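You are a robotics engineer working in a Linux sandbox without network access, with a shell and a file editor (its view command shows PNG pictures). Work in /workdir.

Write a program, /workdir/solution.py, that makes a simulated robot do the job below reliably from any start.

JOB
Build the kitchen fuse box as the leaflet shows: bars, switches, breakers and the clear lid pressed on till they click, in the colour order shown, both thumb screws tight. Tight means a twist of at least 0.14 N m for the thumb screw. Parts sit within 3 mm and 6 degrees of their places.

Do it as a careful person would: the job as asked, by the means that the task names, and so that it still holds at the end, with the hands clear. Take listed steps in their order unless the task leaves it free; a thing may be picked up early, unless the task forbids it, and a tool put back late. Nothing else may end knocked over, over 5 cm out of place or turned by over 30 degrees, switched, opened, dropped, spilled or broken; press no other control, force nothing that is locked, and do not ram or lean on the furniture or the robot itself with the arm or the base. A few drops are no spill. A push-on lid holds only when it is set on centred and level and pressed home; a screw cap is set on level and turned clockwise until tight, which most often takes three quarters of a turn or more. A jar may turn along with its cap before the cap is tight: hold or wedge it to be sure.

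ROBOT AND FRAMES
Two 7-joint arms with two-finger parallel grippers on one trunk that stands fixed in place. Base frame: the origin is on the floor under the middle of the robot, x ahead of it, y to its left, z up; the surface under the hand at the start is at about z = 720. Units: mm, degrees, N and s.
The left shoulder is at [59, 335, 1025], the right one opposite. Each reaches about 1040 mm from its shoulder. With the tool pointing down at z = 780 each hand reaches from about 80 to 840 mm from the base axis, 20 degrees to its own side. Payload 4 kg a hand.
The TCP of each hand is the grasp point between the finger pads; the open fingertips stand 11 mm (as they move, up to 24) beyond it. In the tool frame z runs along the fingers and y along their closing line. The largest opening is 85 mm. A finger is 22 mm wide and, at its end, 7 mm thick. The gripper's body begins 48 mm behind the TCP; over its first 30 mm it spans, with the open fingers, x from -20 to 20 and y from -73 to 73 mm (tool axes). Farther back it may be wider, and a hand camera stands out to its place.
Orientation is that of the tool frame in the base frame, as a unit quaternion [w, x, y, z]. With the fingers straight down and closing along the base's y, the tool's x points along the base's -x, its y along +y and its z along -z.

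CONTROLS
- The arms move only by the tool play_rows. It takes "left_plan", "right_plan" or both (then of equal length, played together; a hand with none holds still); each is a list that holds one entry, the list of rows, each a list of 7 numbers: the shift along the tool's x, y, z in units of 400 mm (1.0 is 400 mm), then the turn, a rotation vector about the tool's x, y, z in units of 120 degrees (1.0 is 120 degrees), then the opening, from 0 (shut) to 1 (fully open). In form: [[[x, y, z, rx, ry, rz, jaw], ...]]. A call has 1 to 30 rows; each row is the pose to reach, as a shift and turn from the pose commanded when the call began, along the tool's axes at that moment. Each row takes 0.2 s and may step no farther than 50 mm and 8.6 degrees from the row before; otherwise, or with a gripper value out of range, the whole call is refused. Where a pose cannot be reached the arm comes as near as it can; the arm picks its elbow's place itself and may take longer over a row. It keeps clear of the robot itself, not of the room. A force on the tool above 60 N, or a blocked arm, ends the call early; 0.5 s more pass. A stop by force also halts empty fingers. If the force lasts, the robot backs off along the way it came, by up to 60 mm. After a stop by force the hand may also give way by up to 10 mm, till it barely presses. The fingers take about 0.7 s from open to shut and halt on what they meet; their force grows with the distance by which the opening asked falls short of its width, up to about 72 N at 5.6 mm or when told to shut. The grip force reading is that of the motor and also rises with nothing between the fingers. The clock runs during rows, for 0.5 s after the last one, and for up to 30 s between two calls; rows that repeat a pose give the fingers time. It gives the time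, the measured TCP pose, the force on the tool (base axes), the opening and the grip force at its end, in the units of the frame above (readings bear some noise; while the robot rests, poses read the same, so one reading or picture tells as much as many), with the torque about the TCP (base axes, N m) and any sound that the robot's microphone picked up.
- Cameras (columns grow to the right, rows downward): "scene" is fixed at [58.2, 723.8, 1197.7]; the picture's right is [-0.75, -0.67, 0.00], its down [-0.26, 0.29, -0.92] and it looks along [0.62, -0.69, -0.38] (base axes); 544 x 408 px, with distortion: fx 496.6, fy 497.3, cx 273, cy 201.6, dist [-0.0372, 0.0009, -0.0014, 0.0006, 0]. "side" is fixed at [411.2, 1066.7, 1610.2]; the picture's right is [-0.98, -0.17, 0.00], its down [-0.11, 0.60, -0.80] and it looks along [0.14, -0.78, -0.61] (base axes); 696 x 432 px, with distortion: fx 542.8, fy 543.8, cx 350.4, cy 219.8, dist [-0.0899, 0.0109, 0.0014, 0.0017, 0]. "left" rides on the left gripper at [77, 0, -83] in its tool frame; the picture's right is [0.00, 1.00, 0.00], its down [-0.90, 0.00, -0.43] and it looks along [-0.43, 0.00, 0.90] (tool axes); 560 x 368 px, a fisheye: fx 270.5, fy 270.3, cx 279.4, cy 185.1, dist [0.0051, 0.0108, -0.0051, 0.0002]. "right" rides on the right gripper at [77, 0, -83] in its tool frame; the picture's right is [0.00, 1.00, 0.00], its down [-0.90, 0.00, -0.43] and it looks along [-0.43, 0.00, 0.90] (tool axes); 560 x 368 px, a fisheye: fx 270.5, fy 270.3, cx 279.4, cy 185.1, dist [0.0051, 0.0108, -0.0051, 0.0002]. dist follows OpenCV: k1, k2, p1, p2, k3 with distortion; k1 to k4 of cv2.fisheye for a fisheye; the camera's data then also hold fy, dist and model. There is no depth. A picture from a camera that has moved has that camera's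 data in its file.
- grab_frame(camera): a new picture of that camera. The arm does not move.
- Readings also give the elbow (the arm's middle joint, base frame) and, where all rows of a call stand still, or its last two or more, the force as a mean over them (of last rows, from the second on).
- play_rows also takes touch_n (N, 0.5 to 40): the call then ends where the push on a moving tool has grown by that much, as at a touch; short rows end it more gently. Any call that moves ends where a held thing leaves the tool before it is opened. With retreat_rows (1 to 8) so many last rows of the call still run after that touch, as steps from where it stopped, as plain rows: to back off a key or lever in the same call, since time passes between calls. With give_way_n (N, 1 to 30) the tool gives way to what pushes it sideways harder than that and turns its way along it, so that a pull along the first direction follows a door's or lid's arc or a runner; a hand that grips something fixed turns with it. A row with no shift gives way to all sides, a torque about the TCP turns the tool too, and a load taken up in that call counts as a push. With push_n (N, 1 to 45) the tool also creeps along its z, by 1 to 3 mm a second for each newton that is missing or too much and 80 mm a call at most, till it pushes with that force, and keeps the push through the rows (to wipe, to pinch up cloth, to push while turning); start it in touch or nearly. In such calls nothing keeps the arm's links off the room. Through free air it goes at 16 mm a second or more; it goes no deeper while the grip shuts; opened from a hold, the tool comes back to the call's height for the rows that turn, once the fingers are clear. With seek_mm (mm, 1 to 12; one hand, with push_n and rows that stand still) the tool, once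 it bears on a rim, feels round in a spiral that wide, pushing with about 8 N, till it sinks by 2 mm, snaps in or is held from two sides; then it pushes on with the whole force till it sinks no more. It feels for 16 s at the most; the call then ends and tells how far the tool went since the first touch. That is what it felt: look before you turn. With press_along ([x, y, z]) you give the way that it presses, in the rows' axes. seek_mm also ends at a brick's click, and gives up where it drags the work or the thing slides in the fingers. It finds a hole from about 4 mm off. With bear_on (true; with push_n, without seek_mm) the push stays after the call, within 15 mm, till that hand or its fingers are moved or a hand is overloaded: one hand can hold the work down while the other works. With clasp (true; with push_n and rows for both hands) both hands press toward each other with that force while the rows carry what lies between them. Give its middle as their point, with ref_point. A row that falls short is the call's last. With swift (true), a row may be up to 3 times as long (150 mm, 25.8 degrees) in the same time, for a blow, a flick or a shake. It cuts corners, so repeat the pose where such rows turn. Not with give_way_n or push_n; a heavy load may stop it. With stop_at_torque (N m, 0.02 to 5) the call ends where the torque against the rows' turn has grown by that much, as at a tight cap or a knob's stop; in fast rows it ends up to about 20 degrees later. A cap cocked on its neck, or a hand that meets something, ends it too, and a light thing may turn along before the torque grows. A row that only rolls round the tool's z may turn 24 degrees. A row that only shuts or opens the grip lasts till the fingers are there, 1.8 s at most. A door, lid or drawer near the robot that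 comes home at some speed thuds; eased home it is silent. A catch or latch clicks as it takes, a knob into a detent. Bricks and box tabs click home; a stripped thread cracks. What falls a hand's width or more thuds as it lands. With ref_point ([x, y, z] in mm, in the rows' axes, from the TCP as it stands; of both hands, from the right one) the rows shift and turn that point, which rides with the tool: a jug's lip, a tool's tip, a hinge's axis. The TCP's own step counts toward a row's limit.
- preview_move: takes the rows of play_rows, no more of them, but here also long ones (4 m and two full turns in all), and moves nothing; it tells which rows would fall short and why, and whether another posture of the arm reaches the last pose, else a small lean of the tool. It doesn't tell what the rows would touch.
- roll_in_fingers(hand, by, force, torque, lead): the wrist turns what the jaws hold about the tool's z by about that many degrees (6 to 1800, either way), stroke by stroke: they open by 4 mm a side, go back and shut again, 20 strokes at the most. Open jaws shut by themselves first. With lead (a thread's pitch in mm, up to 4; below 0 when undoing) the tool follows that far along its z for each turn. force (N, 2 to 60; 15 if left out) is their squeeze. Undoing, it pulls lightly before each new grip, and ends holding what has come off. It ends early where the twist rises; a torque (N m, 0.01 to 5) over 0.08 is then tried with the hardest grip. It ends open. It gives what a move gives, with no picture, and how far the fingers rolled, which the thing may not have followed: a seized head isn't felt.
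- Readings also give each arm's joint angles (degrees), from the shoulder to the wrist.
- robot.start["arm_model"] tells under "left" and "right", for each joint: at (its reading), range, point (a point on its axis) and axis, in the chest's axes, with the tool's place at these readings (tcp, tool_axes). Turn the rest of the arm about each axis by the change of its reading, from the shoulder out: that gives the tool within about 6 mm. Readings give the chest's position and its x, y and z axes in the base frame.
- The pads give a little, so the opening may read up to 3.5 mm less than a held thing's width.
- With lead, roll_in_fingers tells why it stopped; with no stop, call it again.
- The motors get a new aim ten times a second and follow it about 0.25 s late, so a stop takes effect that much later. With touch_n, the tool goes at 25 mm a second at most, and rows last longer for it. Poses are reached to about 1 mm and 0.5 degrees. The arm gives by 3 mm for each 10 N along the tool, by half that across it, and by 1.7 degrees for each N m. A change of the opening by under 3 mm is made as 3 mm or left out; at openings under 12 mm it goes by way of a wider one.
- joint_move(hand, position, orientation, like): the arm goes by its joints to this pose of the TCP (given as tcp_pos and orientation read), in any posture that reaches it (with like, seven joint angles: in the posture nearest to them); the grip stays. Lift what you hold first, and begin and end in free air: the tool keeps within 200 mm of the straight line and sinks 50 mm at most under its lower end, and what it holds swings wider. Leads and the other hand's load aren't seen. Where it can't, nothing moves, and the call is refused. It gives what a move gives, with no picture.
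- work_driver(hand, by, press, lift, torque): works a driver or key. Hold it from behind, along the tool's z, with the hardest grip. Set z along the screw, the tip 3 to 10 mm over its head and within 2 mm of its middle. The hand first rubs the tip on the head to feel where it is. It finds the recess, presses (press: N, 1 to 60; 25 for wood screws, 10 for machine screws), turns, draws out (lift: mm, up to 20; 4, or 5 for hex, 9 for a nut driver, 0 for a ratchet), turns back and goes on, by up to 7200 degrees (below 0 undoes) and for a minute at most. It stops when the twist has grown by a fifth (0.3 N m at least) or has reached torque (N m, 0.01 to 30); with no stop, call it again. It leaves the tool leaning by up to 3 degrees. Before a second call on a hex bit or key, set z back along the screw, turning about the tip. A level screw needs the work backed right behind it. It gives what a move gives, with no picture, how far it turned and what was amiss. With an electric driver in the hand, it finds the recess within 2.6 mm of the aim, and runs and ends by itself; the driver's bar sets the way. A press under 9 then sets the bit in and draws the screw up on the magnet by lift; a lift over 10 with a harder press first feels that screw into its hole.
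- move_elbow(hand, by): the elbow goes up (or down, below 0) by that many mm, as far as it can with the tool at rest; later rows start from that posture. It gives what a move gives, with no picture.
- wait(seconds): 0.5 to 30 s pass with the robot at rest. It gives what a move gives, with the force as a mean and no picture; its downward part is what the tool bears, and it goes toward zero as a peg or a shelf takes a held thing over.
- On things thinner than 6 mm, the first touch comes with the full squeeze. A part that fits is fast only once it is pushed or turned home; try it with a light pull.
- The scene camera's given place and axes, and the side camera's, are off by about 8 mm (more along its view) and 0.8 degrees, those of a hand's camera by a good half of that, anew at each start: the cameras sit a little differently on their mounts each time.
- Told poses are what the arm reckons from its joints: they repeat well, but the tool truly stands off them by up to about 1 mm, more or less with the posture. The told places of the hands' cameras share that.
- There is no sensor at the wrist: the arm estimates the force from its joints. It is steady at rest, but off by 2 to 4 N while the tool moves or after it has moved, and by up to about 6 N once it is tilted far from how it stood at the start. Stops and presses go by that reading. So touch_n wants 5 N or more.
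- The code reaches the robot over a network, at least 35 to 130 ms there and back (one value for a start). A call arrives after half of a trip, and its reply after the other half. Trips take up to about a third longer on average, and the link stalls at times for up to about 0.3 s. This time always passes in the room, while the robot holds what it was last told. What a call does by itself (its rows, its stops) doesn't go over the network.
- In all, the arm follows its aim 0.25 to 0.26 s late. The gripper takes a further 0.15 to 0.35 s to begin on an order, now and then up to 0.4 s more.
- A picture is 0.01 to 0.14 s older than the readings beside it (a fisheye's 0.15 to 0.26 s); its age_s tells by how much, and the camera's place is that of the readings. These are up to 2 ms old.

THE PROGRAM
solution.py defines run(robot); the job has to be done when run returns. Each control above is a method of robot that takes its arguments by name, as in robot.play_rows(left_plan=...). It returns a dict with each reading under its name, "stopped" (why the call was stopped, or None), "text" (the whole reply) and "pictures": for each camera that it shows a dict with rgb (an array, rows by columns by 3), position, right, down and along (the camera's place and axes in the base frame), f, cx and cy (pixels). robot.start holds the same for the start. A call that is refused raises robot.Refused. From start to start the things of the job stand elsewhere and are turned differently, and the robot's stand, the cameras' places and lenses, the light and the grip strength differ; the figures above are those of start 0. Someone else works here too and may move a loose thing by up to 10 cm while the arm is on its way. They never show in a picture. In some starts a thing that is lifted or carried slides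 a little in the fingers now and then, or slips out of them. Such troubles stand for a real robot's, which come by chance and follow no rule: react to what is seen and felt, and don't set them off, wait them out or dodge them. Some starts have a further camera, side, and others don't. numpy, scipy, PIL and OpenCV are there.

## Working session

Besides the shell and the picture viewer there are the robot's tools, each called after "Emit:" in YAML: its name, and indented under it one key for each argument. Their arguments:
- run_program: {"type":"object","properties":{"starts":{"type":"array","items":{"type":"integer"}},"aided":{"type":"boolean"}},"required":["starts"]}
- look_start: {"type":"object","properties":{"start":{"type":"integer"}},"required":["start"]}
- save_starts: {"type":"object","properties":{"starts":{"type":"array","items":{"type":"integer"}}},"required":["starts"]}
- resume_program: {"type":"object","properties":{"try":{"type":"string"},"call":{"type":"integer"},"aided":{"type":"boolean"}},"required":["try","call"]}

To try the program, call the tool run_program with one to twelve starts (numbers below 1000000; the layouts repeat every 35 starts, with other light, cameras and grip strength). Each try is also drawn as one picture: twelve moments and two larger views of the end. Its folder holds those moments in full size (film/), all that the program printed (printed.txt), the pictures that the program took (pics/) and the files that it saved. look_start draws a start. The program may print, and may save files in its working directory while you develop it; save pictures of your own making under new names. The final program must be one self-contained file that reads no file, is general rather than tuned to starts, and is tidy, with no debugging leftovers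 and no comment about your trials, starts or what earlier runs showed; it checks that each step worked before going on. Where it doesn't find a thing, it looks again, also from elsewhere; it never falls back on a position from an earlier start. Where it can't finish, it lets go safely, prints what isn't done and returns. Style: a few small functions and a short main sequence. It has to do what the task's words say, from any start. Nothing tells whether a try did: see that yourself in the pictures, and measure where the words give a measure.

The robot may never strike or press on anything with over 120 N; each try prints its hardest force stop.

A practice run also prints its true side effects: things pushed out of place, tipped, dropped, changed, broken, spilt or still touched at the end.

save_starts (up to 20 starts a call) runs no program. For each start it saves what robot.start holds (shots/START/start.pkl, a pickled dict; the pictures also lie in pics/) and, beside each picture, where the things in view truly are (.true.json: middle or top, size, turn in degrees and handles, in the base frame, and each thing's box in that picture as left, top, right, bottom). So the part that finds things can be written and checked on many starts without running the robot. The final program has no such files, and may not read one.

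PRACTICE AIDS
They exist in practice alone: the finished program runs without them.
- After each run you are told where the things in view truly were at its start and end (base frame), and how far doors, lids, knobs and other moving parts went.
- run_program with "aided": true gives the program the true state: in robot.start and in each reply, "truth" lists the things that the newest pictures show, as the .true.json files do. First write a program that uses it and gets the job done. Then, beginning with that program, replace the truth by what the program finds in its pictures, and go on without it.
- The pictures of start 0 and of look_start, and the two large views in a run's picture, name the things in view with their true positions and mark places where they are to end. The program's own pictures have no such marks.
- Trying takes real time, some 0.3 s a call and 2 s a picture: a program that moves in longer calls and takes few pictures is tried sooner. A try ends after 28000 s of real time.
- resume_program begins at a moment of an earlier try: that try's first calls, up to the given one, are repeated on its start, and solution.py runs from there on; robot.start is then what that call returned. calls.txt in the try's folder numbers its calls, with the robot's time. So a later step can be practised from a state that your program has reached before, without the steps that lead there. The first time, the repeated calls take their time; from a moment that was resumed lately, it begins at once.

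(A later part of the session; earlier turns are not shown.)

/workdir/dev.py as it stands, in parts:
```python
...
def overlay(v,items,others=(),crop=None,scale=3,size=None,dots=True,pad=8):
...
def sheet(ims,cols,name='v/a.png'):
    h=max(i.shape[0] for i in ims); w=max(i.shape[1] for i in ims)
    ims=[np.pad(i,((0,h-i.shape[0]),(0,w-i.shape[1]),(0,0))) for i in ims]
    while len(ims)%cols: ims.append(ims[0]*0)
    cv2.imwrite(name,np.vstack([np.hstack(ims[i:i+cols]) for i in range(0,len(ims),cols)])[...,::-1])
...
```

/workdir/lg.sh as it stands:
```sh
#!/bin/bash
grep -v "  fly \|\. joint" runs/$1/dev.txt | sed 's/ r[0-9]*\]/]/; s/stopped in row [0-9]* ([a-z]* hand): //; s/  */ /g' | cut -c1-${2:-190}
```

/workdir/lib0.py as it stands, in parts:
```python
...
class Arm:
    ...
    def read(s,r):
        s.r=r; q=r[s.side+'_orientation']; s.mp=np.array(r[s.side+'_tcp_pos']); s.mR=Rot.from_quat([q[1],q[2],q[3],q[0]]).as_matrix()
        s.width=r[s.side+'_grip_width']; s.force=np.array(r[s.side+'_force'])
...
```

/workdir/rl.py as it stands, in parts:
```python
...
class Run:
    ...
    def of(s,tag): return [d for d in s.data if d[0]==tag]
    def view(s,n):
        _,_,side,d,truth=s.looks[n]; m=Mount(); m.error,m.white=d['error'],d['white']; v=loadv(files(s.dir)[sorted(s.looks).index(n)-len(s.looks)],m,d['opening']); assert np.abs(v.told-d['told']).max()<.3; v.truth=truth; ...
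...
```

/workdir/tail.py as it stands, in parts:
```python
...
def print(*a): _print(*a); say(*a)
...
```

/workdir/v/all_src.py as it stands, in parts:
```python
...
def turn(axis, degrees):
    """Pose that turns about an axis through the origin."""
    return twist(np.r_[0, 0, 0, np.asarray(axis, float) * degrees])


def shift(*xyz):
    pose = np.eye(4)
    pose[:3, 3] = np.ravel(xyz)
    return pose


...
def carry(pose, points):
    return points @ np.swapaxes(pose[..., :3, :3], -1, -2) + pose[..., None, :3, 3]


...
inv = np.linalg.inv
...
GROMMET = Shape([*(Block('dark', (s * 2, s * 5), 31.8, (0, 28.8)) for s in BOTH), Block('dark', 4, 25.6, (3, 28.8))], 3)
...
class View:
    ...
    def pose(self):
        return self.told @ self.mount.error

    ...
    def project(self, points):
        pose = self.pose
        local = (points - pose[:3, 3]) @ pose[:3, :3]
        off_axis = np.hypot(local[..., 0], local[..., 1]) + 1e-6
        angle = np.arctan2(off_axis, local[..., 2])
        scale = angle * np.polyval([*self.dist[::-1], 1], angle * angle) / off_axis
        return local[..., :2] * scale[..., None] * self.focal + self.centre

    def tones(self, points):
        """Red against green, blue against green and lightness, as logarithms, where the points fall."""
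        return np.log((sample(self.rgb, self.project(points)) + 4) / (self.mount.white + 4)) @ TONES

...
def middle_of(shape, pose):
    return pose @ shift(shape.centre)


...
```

View /workdir/runs/021_start39/film.png

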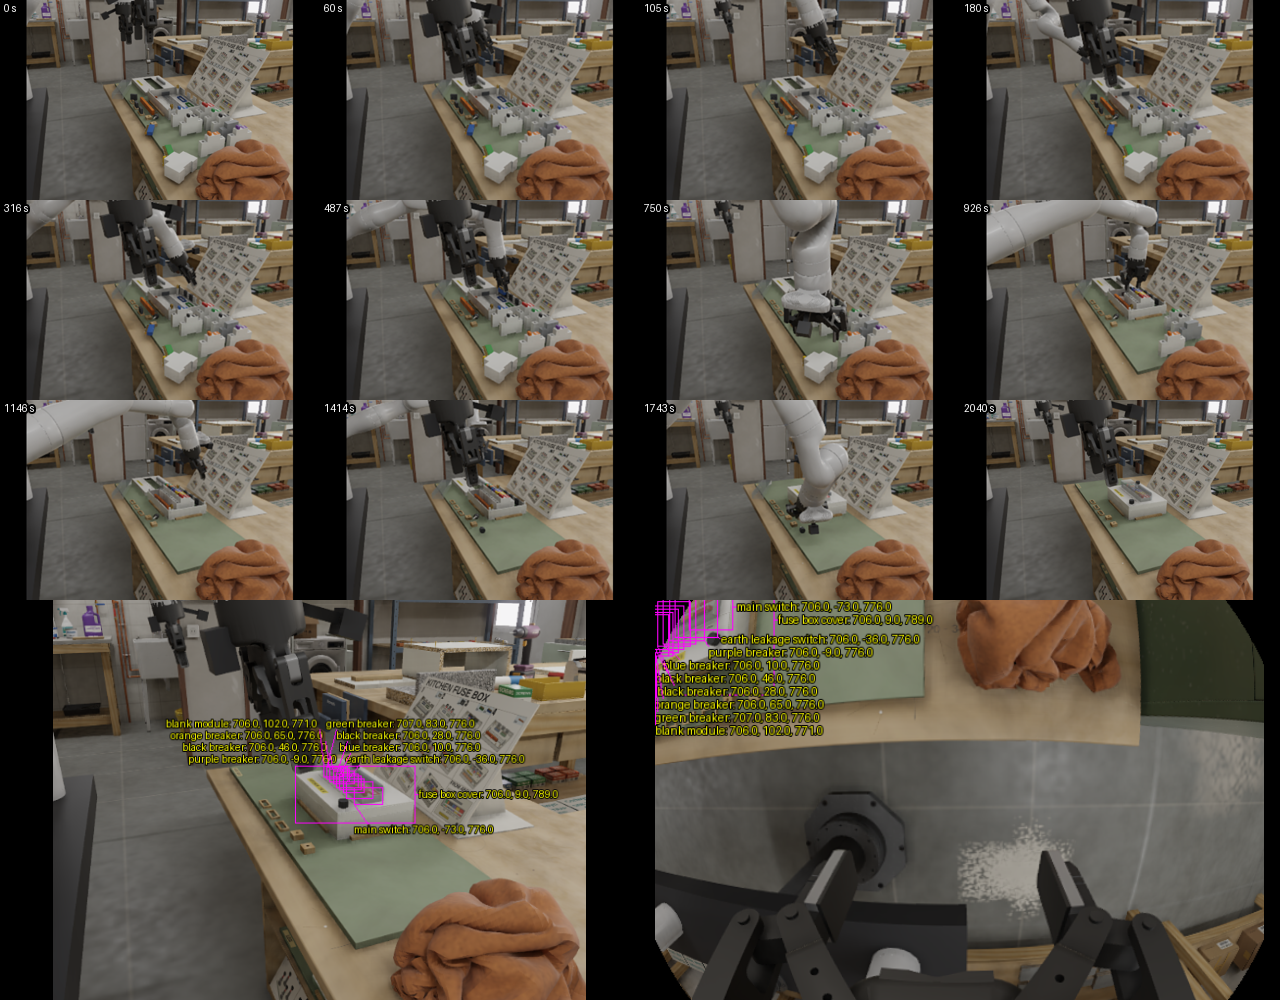

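```bash
cd /workdir; cat rl.py; cat dev.py | head -70; ls runs/021_start37/pics | head -5; cat src/f_*.py
```

```text
exec(open('/workdir/dev.py').read())
SH={'grommet':GROMMET,'thumb screw':SCREW,'cover':COVER,'clear lid':LID,'busbar':BUSBAR,'blue bar':bar_shape('blue'),'green bar':bar_shape('green'),**{k:module_shape(*v) for k,v in KIND.items()}}
NAMES=['grommet']*3+['blue bar','green bar','busbar']+[r[0] for r in RAIL]+['cover','thumb screw','thumb screw','clear lid']
class Run:
    def __init__(s,name):
        s.dir=glob.glob(f'/workdir/runs/{name}')[0]; s.log,s.data=pickle.load(open(s.dir+'/log.pkl','rb')); s.looks={d[1]:d for d in s.data if d[0]=='look'}
    def of(s,tag): return [d for d in s.data if d[0]==tag]
    def view(s,n):
        _,_,side,d,truth=s.looks[n]; m=Mount(); m.error,m.white=d['error'],d['white']; v=loadv(files(s.dir)[sorted(s.looks).index(n)-len(s.looks)],m,d['opening']); assert np.abs(v.told-d['told']).max()<.3; v.truth=truth; v.n=n; v.side=side; return v
def state_things(st,but=()):
    loads=[a['load'] for a in st['arms']]
    return [(BASE,st['box'])]+[(SH[NAMES[i]],p[0]) for i,p in enumerate(st['parts']) if p[0] is not None and i not in but and i not in loads]
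import os,glob,json,pickle,sys,time
import numpy as np, cv2
def source(): return ''.join(open(f).read() for f in sorted(glob.glob('/workdir/'+os.environ.get('SRC','src')+'/*.py')))
exec(compile(source(),'all_src','exec'),globals())
open('/workdir/v/all_src.py','w').write(source())
def files(run): return [f for f in sorted(glob.glob(f'{run}/pics/*.png'),key=lambda f:int(f.split('/')[-1].split('_')[0])) if '/000_' not in f]
def loadv(f,mount=None,opening=85.2):
    p=json.load(open(f.replace('.png','.json'))); p['rgb']=cv2.imread(f)[...,::-1].copy()
    v=View(p,mount or Mount(),opening); v.name=f; return v
def rundir(s): return glob.glob(f'/workdir/runs/00[6-9]_start{s}')[0]
def truth(s):
    th={}
    for f in glob.glob(f'/workdir/shots/{s}/pics/*.true.json'):
        for t in json.load(open(f))['things']: th[(t['name'],tuple(t['centre']))]=t
    return list(th.values())
def y0of(s): return [t for t in truth(s) if t['name']=='busbar'][0]['centre'][1]-20
def survey(s,cal=True):
    M={k:Mount() for k in('left','right')}
    if cal:
        for k,e in pickle.load(open('/workdir/v/mounts.pkl','rb'))[s].items(): M[k].error=e
    return [loadv(f,M['left' if 'left' in f else 'right']) for f in files(rundir(s))],M
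def overlay(v,items,others=(),crop=None,scale=3,size=None,dots=True,pad=8):
    pts=[]
    for k,(s,T) in enumerate(items):
        keep=seen_edges(v,s,T,[i for j,i in enumerate(items) if j!=k]+list(others))
        P=carry(T,s.edge[keep]); A=s.edge_along[keep]@T[:3,:3].T
        pts.append(np.stack([v.project(P-.5*A),v.project(P+.5*A)],1))
    pts=np.vstack(pts)
    if crop is None:
        q=pts.reshape(-1,2) if len(pts) else np.array([[0,0],[560,368]])
        crop=(*np.maximum(q.min(0)-pad,0).astype(int),*np.minimum(q.max(0)+pad,[560,368]).astype(int))
    x0,y0,x1,y1=crop
    if size: scale=min(size[0]/(x1-x0),size[1]/(y1-y0))
    M=np.array([[scale,0,(0.5-x0)*scale-.5],[0,scale,(0.5-y0)*scale-.5]])
    im=cv2.warpAffine(v.rgb.clip(0,255).astype(np.uint8),M,size or (int((x1-x0)*scale),int((y1-y0)*scale)),flags=cv2.INTER_CUBIC)
    if dots:
        for a,b in pts@M[:,:2].T+M[:,2]: cv2.line(im,tuple((a*16).astype(int)),tuple((b*16).astype(int)),(255,0,255),1,cv2.LINE_AA,4)
    return im
def sheet(ims,cols,name='v/a.png'):
    h=max(i.shape[0] for i in ims); w=max(i.shape[1] for i in ims)
    ims=[np.pad(i,((0,h-i.shape[0]),(0,w-i.shape[1]),(0,0))) for i in ims]
    while len(ims)%cols: ims.append(ims[0]*0)
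    cv2.imwrite(name,np.vstack([np.hstack(ims[i:i+cols]) for i in range(0,len(ims),cols)])[...,::-1])
def label(im,t):
    cv2.putText(im,str(t),(3,14),0,0.5,(255,255,0),1,cv2.LINE_AA); return im
np.set_printoptions(precision=2,suppress=True,linewidth=160)
KIND={'main switch':('red',2),'earth leakage switch':('yellow',2),'purple breaker':('purple',1),'blue breaker':('blue',1),'black breaker':('dark',1),'orange breaker':('orange',1),'green breaker':('green',1),'blank module':('grey',1)}
def ortho(vs,xr,yr,z,res=1.,grid=0,origin=(0,0)):
    u,w=np.meshgrid(np.arange(yr[1],yr[0],-res),np.arange(xr[1],xr[0],-res)); P=np.stack([w+origin[0],u+origin[1],0*u+z],-1)
    best=np.full(u.shape,1e9); out=np.zeros(u.shape+(3,),np.uint8)
    for v in vs:
        px=v.project(P); ok=v.inside(px)&(px[...,1]<232)|v.inside(px)&(np.abs(px[...,0]-280)<60)&(px[...,1]<300); d=norm(P-v.pose[:3,3])+1e4*~ok; m=d<best
        out[m]=cv2.remap(v.rgb,px.astype(np.float32),None,cv2.INTER_CUBIC).clip(0,255)[m]; best=np.minimum(best,d)
    if grid:
        for y in range(int(np.ceil(yr[0]/grid))*grid,yr[1],grid):
            c=int((yr[1]-y)/res); out[::4,c%out.shape[1]]=(255,0,255); cv2.putText(out,str(y),(c+2,12),0,.4,(255,255,0),1)
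        for x in range(int(np.ceil(xr[0]/grid))*grid,xr[1],grid):
            c=int((xr[1]-x)/res); out[c%out.shape[0],::4]=(255,0,255); cv2.putText(out,str(x),(2,c-2),0,.4,(255,255,0),1)
    return out
000_left.json
000_left.png
000_right.json
000_right.png
000_scene.json


# ---------------------------------------------------------------- the bench and what is on it

TABLE, TABLE_EDGE = 720, 460
MAT_TOP = TABLE + MAT_THICKNESS
AREA_LOW, AREA_SIZE = np.array([400, -800]), (700, 1600)
BENCH_LOW, BENCH_HIGH = np.array([450, -750]), np.array([1050, 650])


class Thing:
    """Something on the bench.

    twins counts the turns about its z after which it is the same; ups are the sides that it may have on top, odd_ups unlikely ones.
    """

    def __init__(self, name, shape, pose=None, twins=1, ups=(Z,), odd_ups=()):
        self.name, self.shape, self.ups, self.odd_ups = name, shape, ups, odd_ups
        self.twins, self.pose, self.last = np.array([turn(Z, k * 360 / twins) for k in range(twins)]), None, None
        if pose is not None:
            self.place(pose)

    def place(self, pose):
        self.pose, self.last, self.relief = pose, pose, relief(self.shape, pose)

    @property
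    def middle(self):
        return middle_of(self.shape, self.pose)[:3, 3]

    def resting(self, up):
        """Its pose with that side on top, lying on the origin."""
        axis = np.cross(up, Z)
        pose = turn(unit(axis) if axis.any() else X, np.degrees(np.arccos(up[2]))) @ shift(-self.shape.centre)
        return shift(0, 0, -carry(pose, self.shape.corners)[:, 2].min()) @ pose


def middle_of(shape, pose):
    return pose @ shift(shape.centre)


def relief(shape, pose):
    """The cells of the height map that a shape covers, and its height over each."""
    corners = carry(pose, shape.corners)[:, :2] - AREA_LOW
    low, high = (np.clip(c, 0, AREA_SIZE).astype(int) for c in (corners.min(0), corners.max(0) + 2))
    tops, slopes = np.zeros(high - low, np.float32), 1 / (pose[2, :3] + 1e-9)
    for block, own in zip(shape.blocks, corners.reshape(-1, 8, 2)):
        first, last = (np.clip(c, low, high).astype(int) for c in (own.min(0), own.max(0) + 2))
        cells = np.stack(np.mgrid[first[0]:last[0], first[1]:last[1]], -1) + AREA_LOW
        local = (cells - pose[:2, 3]) @ pose[:2, :3] - pose[2, 3] * pose[2, :3] - block.mid
        reach = (block.half + 0.3) * np.abs(slopes)
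        enter, leave = (-local * slopes - reach).max(-1), (-local * slopes + reach).min(-1)
        met = enter < leave
        if block.round and abs(pose[2, 2]) > 0.99:
            met &= norm(local[..., :2] + leave[..., None] * pose[2, :2]) < block.half[0]
        patch = tops[tuple(map(slice, first - low, last - low))]
        np.maximum(patch, leave * met, out=patch)
    return tuple(map(slice, low, high)), tops


def height_map(things, margin=0):
    """How high the things stand over each square millimetre, widened by a margin."""
    heights = np.full(AREA_SIZE, TABLE, np.float32)
    for cells, tops in (thing.relief for thing in things):
        np.maximum(heights[cells], tops, out=heights[cells])
    return cv2.dilate(heights, cv2.getStructuringElement(cv2.MORPH_ELLIPSE, (2 * margin + 1,) * 2))


def height_at(heights, points):
    cells = np.clip(points[..., :2] - AREA_LOW + 0.5, 0, np.array(AREA_SIZE) - 1).astype(int)
    return heights[cells[..., 0], cells[..., 1]]


def solids(things):
    return [(thing.shape, thing.pose) for thing in things]


# ---------------------------------------------------------------- finding things by colour and outline

HUES = {'red': (-4, 0.3), 'cloth': (-46, 0.42), 'orange': (-50, 0.4), 'brass': (-72, 0.38), 'yellow': (-84, 0.38),
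        'green': (-141, 0.3), 'blue': (122, 0.18), 'purple': (61, 0.2)}
SHADES = {'white': (-0.65, 9), 'grey': (-0.95, 0.7), 'steel': (-1.2, 9), 'dark': (-9, -0.25)}
CELL, LEVELS = 3, 12 * np.arange(8)
LATTICE = np.array(list(itertools.product((-1, 0, 1), repeat=3)))
SEARCH_STEPS = np.r_[np.zeros((1, 6)), np.eye(6), -np.eye(6)]


def likeness(colour, tones):
    """How like the colour the tones are, from -1 to 1."""
    red, blue, light = np.moveaxis(tones, -1, 0)
    depth = np.hypot(red, blue)
    if colour == 'clear':
        return np.clip(blue * 12 + 1.6, -1, 1)
    if colour == 'metal':
        pale = (depth < 0.3) & (red > -0.05) & (light > -0.25)
        return np.maximum(likeness('brass', tones), pale * 1.7 - 1)
    if colour in HUES:
        hue, least = HUES[colour]
        off = (np.degrees(np.arctan2(blue, red)) - hue + 180) % 360 - 180
        return 2 / (1 + (off / 18) ** 4) / (1 + (least / (depth + 1e-3)) ** 6) - 1
    low, high = SHADES[colour]
    neutral = 1 / (1 + (depth / (0.105 + 0.08 * np.maximum(-0.7 - light, 0))) ** 6)
    return 2 * neutral * np.clip(np.minimum(light - low, high - light) * 4 + 0.5, 0, 1) - 1


def probes(shape, pose, eye):
    """For each colour: points that should show it, with weights above zero, and points beside them that should not."""
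    eye, groups = carry(inv(pose), eye[None])[0], []
    facing = (unit(eye - shape.face) * shape.face_out).sum(1) * ~shape.hides(SAME, eye, shape.face)
    outward = unit(shape.edge_a + shape.edge_b) * shape.step
    edge_seen = ~shape.hides(SAME, eye, shape.edge)
    for colour, piece in shape.pieces.items():
        inside = np.flatnonzero((shape.face_colour == colour) & (facing > 0.25))
        beside = np.flatnonzero((shape.edge_colour == colour) & edge_seen)
        beside = beside[~piece.hides(SAME, eye, 2 * shape.edge[beside] + 0.8 * outward[beside] - eye)]
        if colour != 'mark' and len(inside) and len(beside):
            share = facing[inside].sum() ** 0.3
            inside, beside = inside[::len(inside) // 50 + 1], beside[::len(beside) // 50 + 1]
            weights = np.r_[facing[inside] / facing[inside].sum(), np.full(len(beside), -1 / len(beside))]
            groups.append((colour, np.r_[shape.face[inside], (shape.edge + outward)[beside]], weights * share))
    total = sum(np.abs(weights).sum() for _, _, weights in groups)
    return [(colour, points, weights / total) for colour, points, weights in groups]


def silhouettes(view, others):
    """A mask of the pixels that show the other things or the hand."""
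    mask = np.zeros(view.rgb.shape[:2], np.uint8)
    for shape, pose in [*others, view.hand]:
        for block in shape.blocks:
            outline = view.project(carry(pose, block.mid + block.half * LATTICE))
            cv2.fillConvexPoly(mask, cv2.convexHull(outline.round().astype(np.int32)), 1)
    return cv2.dilate(mask, np.ones((3, 3)))


class Scan:
    """The ground from above: at several heights over it, what the pictures most nearly overhead show beside the others."""

    def __init__(self, views, ground, others, low, high):
        points = np.stack(np.meshgrid(LEVELS, *map(np.arange, low, high, (CELL, CELL)), indexing='ij'), -1)[..., [1, 2, 0]].astype(np.float32)
        self.heights = height_map(ground + others)
        points[..., 2] += height_at(cv2.morphologyEx(height_map(ground, 1), cv2.MORPH_OPEN, np.ones((40, 40))), points)
        self.floor, flat = points[0], points.reshape(-1, 3)
        steep = np.array([unit(view.pose[:3, 3].astype(np.float32) - flat)[:, 2] for view in views])
        for view, own in zip(views, steep):
            near = np.flatnonzero(own > 0.7)
            pixels = view.project(flat[near])
            own[near] += view.inside(pixels) & (sample(silhouettes(view, solids(others)), pixels) == 0)
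        tones = np.full((3, *flat.shape), np.nan, np.float32)
        for rank, chosen in enumerate(np.argsort(-steep, 0)[:3]):
            for index, view in enumerate(views):
                seen = (chosen == index) & (steep[index] > 1)
                tones[rank, seen] = view.tones(flat[seen])
        self.tones, self.layers = tones.reshape(3, *points.shape), {}

    def layer(self, colour, depth):
        """How well so many pictures agree on this colour at each spot and height."""
        if (colour, depth) not in self.layers:
            like = likeness(colour, self.tones[:depth])
            mean = np.nansum(like, 0) / np.isfinite(like).sum(0).clip(1)
            self.layers[colour, depth] = np.nan_to_num((mean + np.fmin.reduce(like)) / 2, nan=-1).astype(np.float32)
        return self.layers[colour, depth]

    def spots(self, shape, rest, depth, count):
        """The places and headings at which the top view of a resting shape fits best."""
        pad, size = int(norm(shape.high - shape.low) / CELL), self.floor.shape[:2]
        groups = [(np.pad(self.layer(colour, depth), ((0,), (pad,), (pad,)), 'edge'), points, weights)
                  for colour, points, weights in probes(shape, rest, 900 * Z)]
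        best, best_yaw = np.full(size, -1.0), np.zeros(size)
        for yaw in range(0, 360, 12):
            score = np.zeros(size, np.float32)
            for layer, points, weights in groups:
                cells = np.round((carry(turn(Z, yaw) @ rest, points) - Z) / (CELL, CELL, 12)).astype(int) + (pad, pad, 0)
                for (i, j, k), weight in zip(cells, weights):
                    cv2.scaleAdd(layer[min(max(k, 0), len(LEVELS) - 1), i:i + size[0], j:j + size[1]], weight, score, score)
            best_yaw[score > best], best = yaw, np.maximum(best, score)
        peaks = sorted(map(tuple, np.argwhere((best == cv2.dilate(best, np.ones((9, 9)))) & (best > 0.12))), key=lambda cell: -best[cell])
        spots = (shift(self.floor[cell]) @ turn(Z, best_yaw[cell]) for cell in peaks)
        return list(itertools.islice((spot for spot in spots if rests_on(self.heights, shape, spot @ rest, 0.45)), count))

    def guesses(self, thing, ups, count, mix):
        """Likely poses of a thing; with mix, each spot is tried with every side on top."""
        rests, found = [thing.resting(up) for up in ups], []
        for rest, depth in itertools.product(rests, (1, 3)):
            for spot, other in itertools.product(self.spots(thing.shape, rest, depth, count), rests if mix else [rest]):
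                if all(np.abs(apart(spot @ other, pose) / (5, 5, 5, 15, 15, 15)).max() > 1 for pose in found):
                    found.append(spot @ other)
        return found


def colour_tests(shape, pose, views, others):
    """The probes that each picture shows of a shape near this pose; those beside it must not fall on the others."""
    tests = []
    for view in views:
        eye = view.pose[:3, 3]
        for colour, points, weights in probes(shape, pose, eye):
            seen = unhidden(view, eye + (carry(pose, points) - eye) * np.where(weights < 0, 1.6, 1)[:, None], weights != 0, others)
            tests.append((view, colour, points[seen], weights[seen]))
    return tests


def colour_scores(tests, poses):
    """For each test, how well the colours in its picture fit the poses."""
    return np.array([likeness(colour, view.tones(carry(poses, points))) @ weights for view, colour, points, weights in tests])


def colour_mark(tests, pose):
    """From 0 to 1: how much more often each of the colours shows on the shape than beside it."""
    sums = collections.defaultdict(lambda: np.zeros((2, 2)))
    for view, colour, points, weights in tests:
        hits = likeness(colour, view.tones(carry(pose, points))) / 2 + 0.5
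        sums[colour] += np.array([hits, 0 * hits + 1]) @ np.c_[weights, -weights].clip(0)
    hits, totals = np.reshape(list(sums.values()), (-1, 2, 2)).transpose(1, 0, 2)
    return strict_mean(hits / (totals + 0.025) @ BOTH, totals[:, 0]) if tests else 0.0


def settle(shape, pose, views, others, sizes, freedom=np.ones(6)):
    """Shifts and turns a guess about its middle until the colours fit no better."""
    scale = freedom * np.repeat([1, 100 / norm(shape.high - shape.low)], 3)
    for size in sizes:
        tests = colour_tests(shape, pose, views, others)
        for _ in range(8 if tests else 0):
            middle = middle_of(shape, pose)
            gains = colour_scores(tests, nudge(middle, SEARCH_STEPS * scale * size) @ shift(-shape.centre)).sum(0)
            steps = np.r_[SEARCH_STEPS[[0, gains.argmax()]], [unit(np.maximum(gains - gains[0], 0) @ SEARCH_STEPS) * k for k in (0.7, 1.4)]]
            poses = nudge(middle, steps * scale * size) @ shift(-shape.centre)
            best = colour_scores(tests, poses).sum(0).argmax()
            pose = poses[best]
            if best == 0:
                break
    return pose


def nearest_views(views, point, count=5):
    """The pictures that show a spot from closest by."""
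    clear = [view for view in views if len(unhidden(view, point[None], [True], []))]
    return sorted(clear, key=lambda view: norm(view.pose[:3, 3] - point) / unit(view.pose[:3, 3] - point)[2])[:count]


def neighbours(shape, pose, others):
    """Those of the others that stand close enough to hide part of a shape."""
    middle, size = middle_of(shape, pose)[None, :3, 3], norm(shape.high - shape.low) / 2
    return [(other, place) for other, place in others
            if norm((np.abs(carry(inv(place), middle)[0] - other.centre) - (other.high - other.low) / 2).clip(0)) < size + 50]


def refine(shape, guess, views, others):
    """The pose near a guess that fits colours and edges best, and a mark from 0 to 1 for that fit."""
    views, others = nearest_views(views, middle_of(shape, guess)[:3, 3]), neighbours(shape, guess, others)
    pose = settle(shape, guess, views, others, (5, 2.5))
    if colour_mark(colour_tests(shape, pose, views, others), pose) < 0.12:
        return pose, 0.0
    pose, support = fit(shape, pose, views, others, pivot=middle_of(shape, pose), reaches=(3, 2, 1.5, 1.2, 0.8))
    return pose, abs(support * colour_mark(colour_tests(shape, pose, views, others), pose)) ** 0.5


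def rests_on(heights, shape, pose, sunk=0.2):
    """Whether a shape at this pose lies on the bench, and neither floats nor sticks in something else."""
    points = carry(pose, shape.face)
    below = height_at(heights, points)
    return (np.mean(points[:, 2] < below - 5) < sunk and np.mean(points[:, 2] < np.minimum(below, MAT_TOP) - 7) < sunk / 4
            and (points[:, 2] - below).min() < 8 and points[:, 0].mean() > TABLE_EDGE + 11)


def reversed_pose(shape, pose):
    """The pose turned half round about the vertical through its middle."""
    return nudge(middle_of(shape, pose), 180 * np.eye(6)[5]) @ shift(-shape.centre)


def standing(shape, pose, mark):
    """The rank of a fit: shapes of several colours prove more than plain ones, and things seldom lean or stand on their heads."""
    lean = np.degrees(np.arccos(np.abs(pose[2, :3]).max().clip(0, 1)))
    return mark + 0.06 * len(shape.pieces) - 0.004 * np.clip(lean - 8, 0, 30) - 0.08 * (pose[2, 2] < -0.7)


def laid_flat(shape, pose, play=2.5):
    """The pose, made to lie flat on the mat or the table if it all but does."""
    axis = np.abs(pose[2, :3]).argmax()
    tilt = np.degrees(np.cross(pose[:3, axis] * np.sign(pose[2, axis]), Z))
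    flat = nudge(middle_of(shape, pose), np.r_[0, 0, 0, tilt]) @ shift(-shape.centre)
    flats = [shift(0, 0, floor - carry(flat, shape.corners)[:, 2].min()) @ flat for floor in (MAT_TOP, TABLE)]
    return next((flat for flat in flats if norm(carry(flat, shape.corners) - carry(pose, shape.corners)).max() < play), pose)


def bedded(shape, pose, views, others):
    """The pose fitted anew as one that lies flat, if it is nearly that."""
    flat, middle = laid_flat(shape, pose, 7), middle_of(shape, pose)[:3, 3]
    if flat is pose:
        return pose
    return fit(shape, flat, nearest_views(views, middle), neighbours(shape, flat, others), (3, 3, 0.05, 0.05, 0.05, 3), shift(middle))[0]


def find(things, views, ground, others, low, high, least):
    """Places those of the things that the pictures show on the ground, the best fits first and the sure ones before the doubtful."""
    others = list(others)
    for stage, needed in enumerate(np.maximum((0.53, 0.42, 0.33), least)):
        missing, fits, hiding = [thing for thing in things if thing.pose is None], [], solids(ground[1:] + others)
        scan = missing and Scan(views, ground, others, low, high)
        for shape, thing in {thing.shape: thing for thing in missing}.items():
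            alike = [other.last for other in missing if other.shape is shape]
            guesses = scan.guesses(thing, thing.ups + thing.odd_ups * (stage == 2), 1 + stage + len(alike), stage > 0)
            for guess in guesses + [last for last in alike if last is not None]:
                pose, mark = refine(shape, guess, views, hiding)
                fits.append((shape, pose, mark))
                if mark > 0.3 and (len(thing.twins) == 1 or pose[2, 2] < 0.8):
                    fits.append((shape, *refine(shape, reversed_pose(shape, pose), views, hiding)))
        for shape, pose, mark in sorted(fits, key=lambda found: -standing(*found)):
            thing = next((thing for thing in missing if thing.shape is shape and thing.pose is None), None)
            if thing and mark > needed and rests_on(height_map(ground + others), shape, pose):
                thing.place(bedded(shape, pose, views, hiding))
                thing.mark = mark
                others.append(thing)


def find_leaflet(views, box, others):
    """The pose of the leaflet, which leans back on its stand behind the box."""
    grid = np.array([(x, y, -MAT_THICKNESS, 0, 0, yaw) for x in range(110, 260, 15) for y in range(-200, 201, 20) for yaw in range(-25, 26, 5)])
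    poses = box @ twist(grid) @ turn(Y, 30)
    pose, views = poses[len(poses) // 2], nearest_views(views, carry(box, 200 * X[None])[0])
    for _ in range(2):
        pose = poses[colour_scores(colour_tests(LEAFLET, pose, views, others), poses).sum(0).argmax()]
    return fit(LEAFLET, settle(LEAFLET, pose, views, others, (8, 4, 2), np.array([1, 1, 0, 0, 0, 1])), views, others, slack=(5, 5, 1, 0.3, 1, 3))


def find_heaps(scan):
    """Cuboids round the heaps of cloth."""
    mask = cv2.morphologyEx(np.uint8(scan.layer('cloth', 3)[0] > -0.05), cv2.MORPH_OPEN, np.ones((5, 5)))
    for j, i, wide, long, area in cv2.connectedComponentsWithStats(mask)[2][1:]:
        if area * CELL ** 2 > 8000:
            blocks = [Block('', long * CELL - 2 * inset, wide * CELL - 2 * inset, (0, top)) for inset, top in ((0, 70), (25, 125))]
            yield Thing('cloth', Shape(blocks, 0), shift(*scan.floor[i + long // 2, j + wide // 2, :2], TABLE))
```

```bash
cd /workdir; cat > t43.py <<'E'
exec(open('rl.py').read())
r=Run('021_start37'); v=r.view(169); pose=r.of('wayup')[0][2]
over = shift(GROMMET.centre) @ turn(X, 180) @ shift(-GROMMET.centre); pose=pose@over
core = GROMMET.blocks[-1]
_, back, up = carry(inv(pose), v.pose[None, :3, 3])[0] - GROMMET.high * Z
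line = np.array([(0, reach * back / up - np.sign(back) * core.half[1], GROMMET.high[2]) for reach in (5.5, 1.5, -2)])
print(back,up,line,v.tones(carry(pose,line)), v.project(carry(pose,line)))
c=v.project(middle_of(GROMMET,pose)[:3,3]).astype(int); crop=(c[0]-45,c[1]-45,c[0]+45,c[1]+45)
a=overlay(v,[(GROMMET,pose)],crop=crop,scale=6); b=overlay(v,[(GROMMET,pose)],crop=crop,scale=6,dots=False)
b=np.clip((b/255.)**.6*255,0,255).astype(np.uint8)
for p in v.project(carry(pose,line)): cv2.circle(b,tuple(((p-crop[:2]+.5)*6).astype(int)),2,(255,0,0),-1)
sheet([a,b,v.rgb.astype(np.uint8)],3)
E
python3 t43.py
```

```text
112.25775108301022 146.62098367065693 [[  0.    -8.59  28.8 ]
 [  0.   -11.65  28.8 ]
 [  0.   -14.33  28.8 ]] [[-0.02  0.05 -0.44]
 [-0.09 -0.15 -0.49]
 [-0.11 -0.23 -0.51]] [[279.4  250.97]
 [279.4  254.3 ]
 [279.39 257.16]]
```

View /workdir/v/a.png

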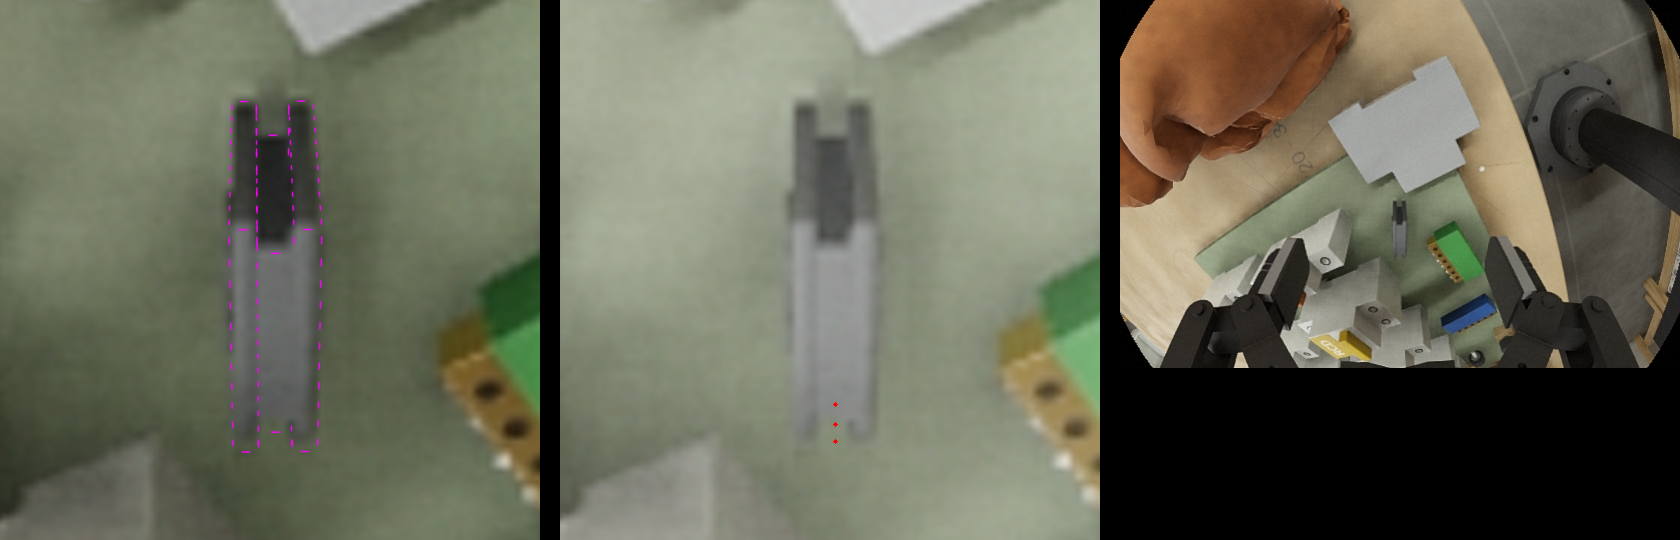

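```bash
cd /workdir; ./lg.sh 021_start37 170 | grep -v "^ *[a-z].* up\[" | grep -v "  box \[\| box \[\|load \[" | sed -n '/FITTED busbar/,$p' | sed 's/ TRUE [a-z ]*/ T/; s/\. play_ //; s/ M \[[^]]*\]//' | awk '/knob/{printf "%s ", $4; next}{print}' | cut -c1-330
```

```text
[532 t1037] FITTED busbar
[532 t1037] HOP main switch [ 754. -224.4 770.2] up[0. 0. 1.] yaw90 right w36 lean 0>0 cost 1.6 to [ 706.5 -122.6 776.1] up [0. 0. 1.]
[538 t1048] sight main switch [-0.2 -0.3 -1.8 -0. 0.2 0.4] [0.78, 0.78] T[ 1.1 -0.4 1.6] yaw-90.0 tilt0
[552 t1069] touch6 [ 700.7 -122.6 803.8] F [1.6 0.8 0.4] touch
[552 t1069] in at [ 0.6 0.7 0.8 -0.2 0.2 -0. ] release -0.0
[553 t1071] push_25 [ 700.2 -122.7 803.5] F [-4.2 -0.5 24.6] 
[554 t1073] push_35 [ 700.1 -122.8 802.3] F [-6.2 -0.9 34.8] heard: snap
[554 t1073] pressed [-0. 0.5 -0.7 0.3 -0.8 -0.1] True
[556 t1076] FITTED main switch
[556 t1076] HOP earth leakage switch [ 652.4 -348.9 770.2] up[-0. 0. 1.] yaw90 right w45 lean 0>0 cost 2.1 to [706.5 -85.4 776.1] up [0. 0. 1.]
[560 t1084] sight earth leakage switch [-0.5 -1. -1.9 0.2 0. -0.1] [0.73, 0.73] T[ 1.2 -0.1 1.7] yaw-90.0 tilt0
[574 t1107] touch6 [705.8 -80.5 811.2] F [0.9 2.5 1. ] touch
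[574 t1107] in at [-0.7 0.4 1.8 0.4 -0.1 0.2] release -0.0
[575 t1109] push_25 [706.3 -81. 809.8] F [ 1.6 3. 22.6] heard: snap
[575 t1109] pressed [-0.2 -0.1 0.4 0.6 -0.2 0.3] True
[577 t1112] FITTED earth leakage switch
[577 t1112] HOP purple breaker [ 754.1 -413.5 770.2] up[ 0. -0. 1.] yaw90 right w45 lean 0>0 cost 3.1 to [706.5 -57.5 776.1] up [0. 0. 1.]
[581 t1117] sight purple breaker [-0.2 -1.1 -2.1 0.4 0.1 0.2] [0.75, 0.75] T[ 1.1 -0.4 1.9] yaw-90.0 tilt0
[595 t1141] touch6 [706.3 -52.2 812. ] F [0.4 3.3 0.8] touch
[595 t1141] in at [ 0.2 0.4 1.2 0.4 0. -0.2] release -0.0
[596 t1143] push_25 [705.9 -52.3 810.4] F [ 1.4 2.6 24. ] heard: snap
[596 t1143] pressed [-0.2 0.3 -0.4 0.3 -0.3 -0.3] True
[598 t1146] FITTED purple breaker
[598 t1146] HOP blue breaker [ 652.2 -214.8 770.2] up[-0. 0. 1.] yaw90 right w45 lean 0>0 cost 3.4 to [706.5 -38.9 776.1] up [0. 0. 1.]
[602 t1152] sight blue breaker [-0.3 -1. -1.8 0.3 0.1 -0.1] [0.74, 0.74] T[1.1 0.8 1.6] yaw-90.0 tilt0
[616 t1174] in at [ 0.2 0.2 1. 0.1 -0. -0.1] release -0.0
[617 t1176] push_25 [705.7 -34.3 810.6] F [-2.1 -1. 25.5] 
[618 t1179] push_35 [705.6 -34.6 809.5] F [-2.3 -1. 35.3] heard: snap
[618 t1179] pressed [-0.5 -0. -0.5 0.2 -0.9 -0.3] True
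[620 t1183] FITTED blue breaker
[620 t1183] HOP black breaker [ 652.4 -284.5 770.2] up[ 0. -0. 1.] yaw90 right w45 lean 15>15 cost 4.5 to [706.5 -20.3 776.1] up [0. 0. 1.]
[626 t1195] sight black breaker [-0.9 0.6 -1.4 -0.2 0.1 -0.1] [0.68, 0.68] T[ 1.5 -1.1 1.2] yaw-90.0 tilt0
[640 t1217] touch6 [706. -14.8 813.1] F [ 0.6 -0.7 1.2] touch
[640 t1217] in at [-0.1 0.1 0.7 -0.2 -0. -0.1] release -0.0
[641 t1219] push_25 [706. -15.3 811.8] F [-1.4 -1.1 23.6] heard: snap
[641 t1219] pressed [-0.1 -0.4 -0.6 0.1 -0.4 -0.1] True
[643 t1222] FITTED black breaker
[643 t1222] HOP black breaker [ 754.1 -323.9 770.2] up[ 0. -0. 1.] yaw90 right w45 lean 15>15 cost 4.7 to [706.5 -1.7 776.1] up [0. 0. 1.]
[647 t1227] sight black breaker [-0.4 0.2 -1.2 -0. -0. -0.1] [0.67, 0.67] T[ 1.3 -1.3 1. ] yaw-90.0 tilt0
[661 t1249] in at [ 0.1 -0. 0.8 0.1 -0.4 -0. ] release -0.0
[662 t1251] push_25 [705.8 2.3 811.4] F [-1.1 -0.6 23. ] heard: snap
[662 t1251] pressed [-0.2 -0.7 -0.7 0.5 -0.8 0. ] True
[664 t1254] FITTED black breaker
[664 t1254] HOP orange breaker [ 652.3 -414.1 770.2] up[-0. 0. 1.] yaw90 right w45 lean 15>15 cost 4.9 to [706.5 16.9 776.1] up [0. 0. 1.]
[668 t1260] sight orange breaker [-0.6 0.2 -1.4 -0.1 0.1 -0. ] [0.64, 0.64] T[ 1.3 -1.1 1.2] yaw-90.0 tilt0
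[682 t1283] in at [-0.3 0.3 0.7 0.1 -0.5 -0.2] release -0.0
[683 t1285] push_25 [705.7 21. 812.1] F [ 1.9 -1.3 23.5] heard: snap
[683 t1285] pressed [-0.3 -0.6 -0.5 0.4 -0.6 -0.2] True
[685 t1289] FITTED orange breaker
[685 t1289] HOP green breaker [ 754.1 -279.2 770.2] up[0. 0. 1.] yaw90 right w45 lean 15>15 cost 5.4 to [706.5 35.5 776.1] up [0. 0. 1.]
[689 t1296] sight green breaker [-0.4 -0.2 -1.4 -0.2 0.1 0.1] [0.68, 0.68] T[ 1.3 -0.5 1.2] yaw-90.0 tilt0
[703 t1319] in at [ 0.3 -0. 1. -0.3 -0.2 0.3] release -0.0
[704 t1321] push_25 [705.9 38.6 812.2] F [ 1.1 -0.5 23.3] heard: snap
[704 t1321] pressed [ 0.1 -1. -0.2 0.3 -0.2 0.2] True
[706 t1324] FITTED green breaker
[706 t1324] search blank module [ 536.2 -448.6 740.9] up[-0. 1. 0.] yaw-151
[719 t1349] found [ 535. -449.5 740.9] up[0. 1. 0.] yaw-19 0.76 T[ 1. -0.5 0.1] yaw-103.0 tilt90
[719 t1349] HOP blank module [ 535. -449.5 740.9] up[0. 1. 0.] yaw-19 left w45 lean 60>30 cost 8.4 to [706.5 54.1 771.4] up [0. 0. 1.]
[727 t1368] sight blank module [ 1. 1.1 -1.7 0.1 0. 0.2] [0.65, 0.65] T[-0. -1.6 1.8] yaw-103.0 tilt90
[743 t1400] in at [ 0.2 -0.6 0.9 -0.1 -0.1 0. ] release -0.0
[744 t1402] push_25 [706.1 69.2 808.1] F [-2.8 1.6 25.5] heard: snap
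[744 t1402] pressed [-0.2 -0.7 -0.3 -0.8 -0.4 -0. ] True
[746 t1405] FITTED blank module
[746 t1405] HOP cover [706.8 244.2 748.5] up[-0. -0. 1.] yaw90 left w12 lean 30>30 cost 6.2 to [706.5 -38.9 789. ] up [0. 0. 1.]
[752 t1417] sight cover [-0.2 -0.3 -1.5 -0. 0. 0. ] [0.46, 0.46] T[ 0.4 -0.8 2. ] yaw-90.0 tilt0
[766 t1439] in at [ 0.3 0.6 0.6 -0.1 0.1 0. ] release 0.0
[772 t1445] sight cover [ 0.2 0.4 1.3 -0.1 0.5 -0. ] [0.65, 0.65, 0.61] T[ 0.1 -1.2 2.9] yaw-90.0 tilt0
[772 t1445] check [1.4 0.5]
[772 t1445] FITTED cover
[772 t1445] search thumb screw [ 597.4 -159.3 741.9] up[ 1. -0. 0.] yaw-5
[802 t1501] found [ 598.6 -160. 741.9] up[ 1. -0. -0.] yaw-5 0.55 T[107.4 37. 34.1] yaw-90.0 tilt0
[802 t1501] HOP thumb screw [ 598.6 -160. 741.9] up[ 1. -0. -0.] yaw-5 right w33 lean 6>6 cost 0.0 to [ 600. -408. 741.9] up [ 1. -0.3 0. ]
[805 t1524] sight thumb screw [ 0.6 -0.1 -0.1 -0. 0. 0.3] [0.45, 0.45] T[106.8 37.2 34.2] yaw-90.0 tilt0
[810 t1533] Trouble: the thumb screw was not grasped as planned
[810 t1533] search thumb screw [ 599.2 -160.2 741.8] up[ 1. -0. -0.] yaw-4
[822 t1556] found [ 601.7 -162.4 741.9] up[ 1. -0. -0.] yaw13 0.52 T[104.3 39.4 34.1] yaw-90.0 tilt0
[822 t1556] HOP thumb screw [ 601.7 -162.4 741.9] up[ 1. -0. -0.] yaw13 right w33 lean 6>6 cost 0.1 to [ 600. -408. 741.9] up [1. 0. 0.]
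[826 t1581] sight thumb screw [ 1.1 0.7 -0. -0. -0. 1.2] [0.34, 0.34] T[103.2 38.7 34.1] yaw-90.0 tilt0
[838 t1600] HOP thumb screw [ 599.9 -408. 741.9] up[ 1. 0. -0.] yaw90 right w20 lean 30>60 cost 4.8 to [ 642.5 -143.9 795.8] up [0. 0. 1.]
[844 t1610] sight thumb screw [ 0.1 -2.4 -0.4 0. -0. -1.1] [0.5, 0.5] T[-56. 122.4 -4.5] yaw-179.0 tilt90
[860 t1642] touch6 [ 641.8 -165. 821. ] F [ 0.7 -2.5 -1.2] touch
[862 t1644] touch6 [ 641.8 -164.6 820.1] F [ 2. -3.1 -0.7] touch
[862 t1644] in at [ 0. 0.1 8.3 -0.1 -0.1 -0.1] release 4.7
[869 t1651] sight thumb screw [ 0.2 1.2 0.6 0.2 -0.2 -27.3] [0.89, 0.77, 0.9] T[ 65. 18.7 -14.7] yaw-90.0 tilt0
[869 t1651] check [1.4 2.7]
-0.02 -0.03 0.14 -0.07 0.04 0.01 -0.04 0.04 0.00 0.03 0.01 0.09 -0.08 -0.06 -0.11 0.01 0.02 -0.03 0.01 0.02 0.10 0.11 0.05 0.11 0.18 0.16 0.13 0.00 -0.03 0.03 0.09 0.21 [972 t1864] FITTED thumb screw
[972 t1864] HOP thumb screw [ 552.9 -184.6 747. ] up[ 0. -0. 1.] yaw-95 left w20 lean 15>15 cost 0.6 to [770.5 66.1 795.8] up [0. 0. 1.]
[978 t1878] sight thumb screw [ 1. 0.6 -0.1 0. 0. -0. ] [0.58, 0.57] T[ -9.9 -104. -9.9] yaw-179.0 tilt90
[992 t1901] in at [ 0.4 -0.5 6.9 -0. 0.1 -0.3] release 4.7
[999 t1910] sight thumb screw [-2.1 0.3 -0.1 -0. -0.4 1.9] [0.91, 0.71, 0.92] T[ 22.3 -51.2 -31.6] yaw-90.0 tilt0
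[999 t1910] check [2.1 1.9]
[1005 t1921] lower short 1.3
0.02 0.10 -0.04 0.00 -0.01 -0.12 -0.01 0.01 0.04 -0.19 0.09 0.06 0.04 0.04 -0.01 0.02 0.05 -0.00 -0.02 -0.03 0.05 0.10 0.11 0.11 0.29 0.25 [1084 t2131] FITTED thumb screw
[1084 t2131] HOP clear lid [567.1 244.5 746. ] up[-0. 0. 1.] yaw90 right w53 lean 15>15 cost 4.0 to [706.5 -38.9 806.5] up [0. 0. 1.]
[1094 t2153] sight clear lid [-2.3 -2.7 -0.8 -0.1 -0. 0. ] [0.58, 0.57] T[ 142.3 -189.8 25.8] yaw90.0 tilt0
[1108 t2175] in at [-0.1 -0.8 0.9 -0.1 0.1 0.1] release 0.0
[1109 t2177] push_25 [705.9 -26. 818.1] F [-2.2 -3.9 25.4] heard: snap
[1109 t2177] pressed [-0.5 -1.2 -0.5 0.3 -0.1 0. ] True
[1111 t2180] FITTED clear lid
[1116 t2189] Not done: grommet
```

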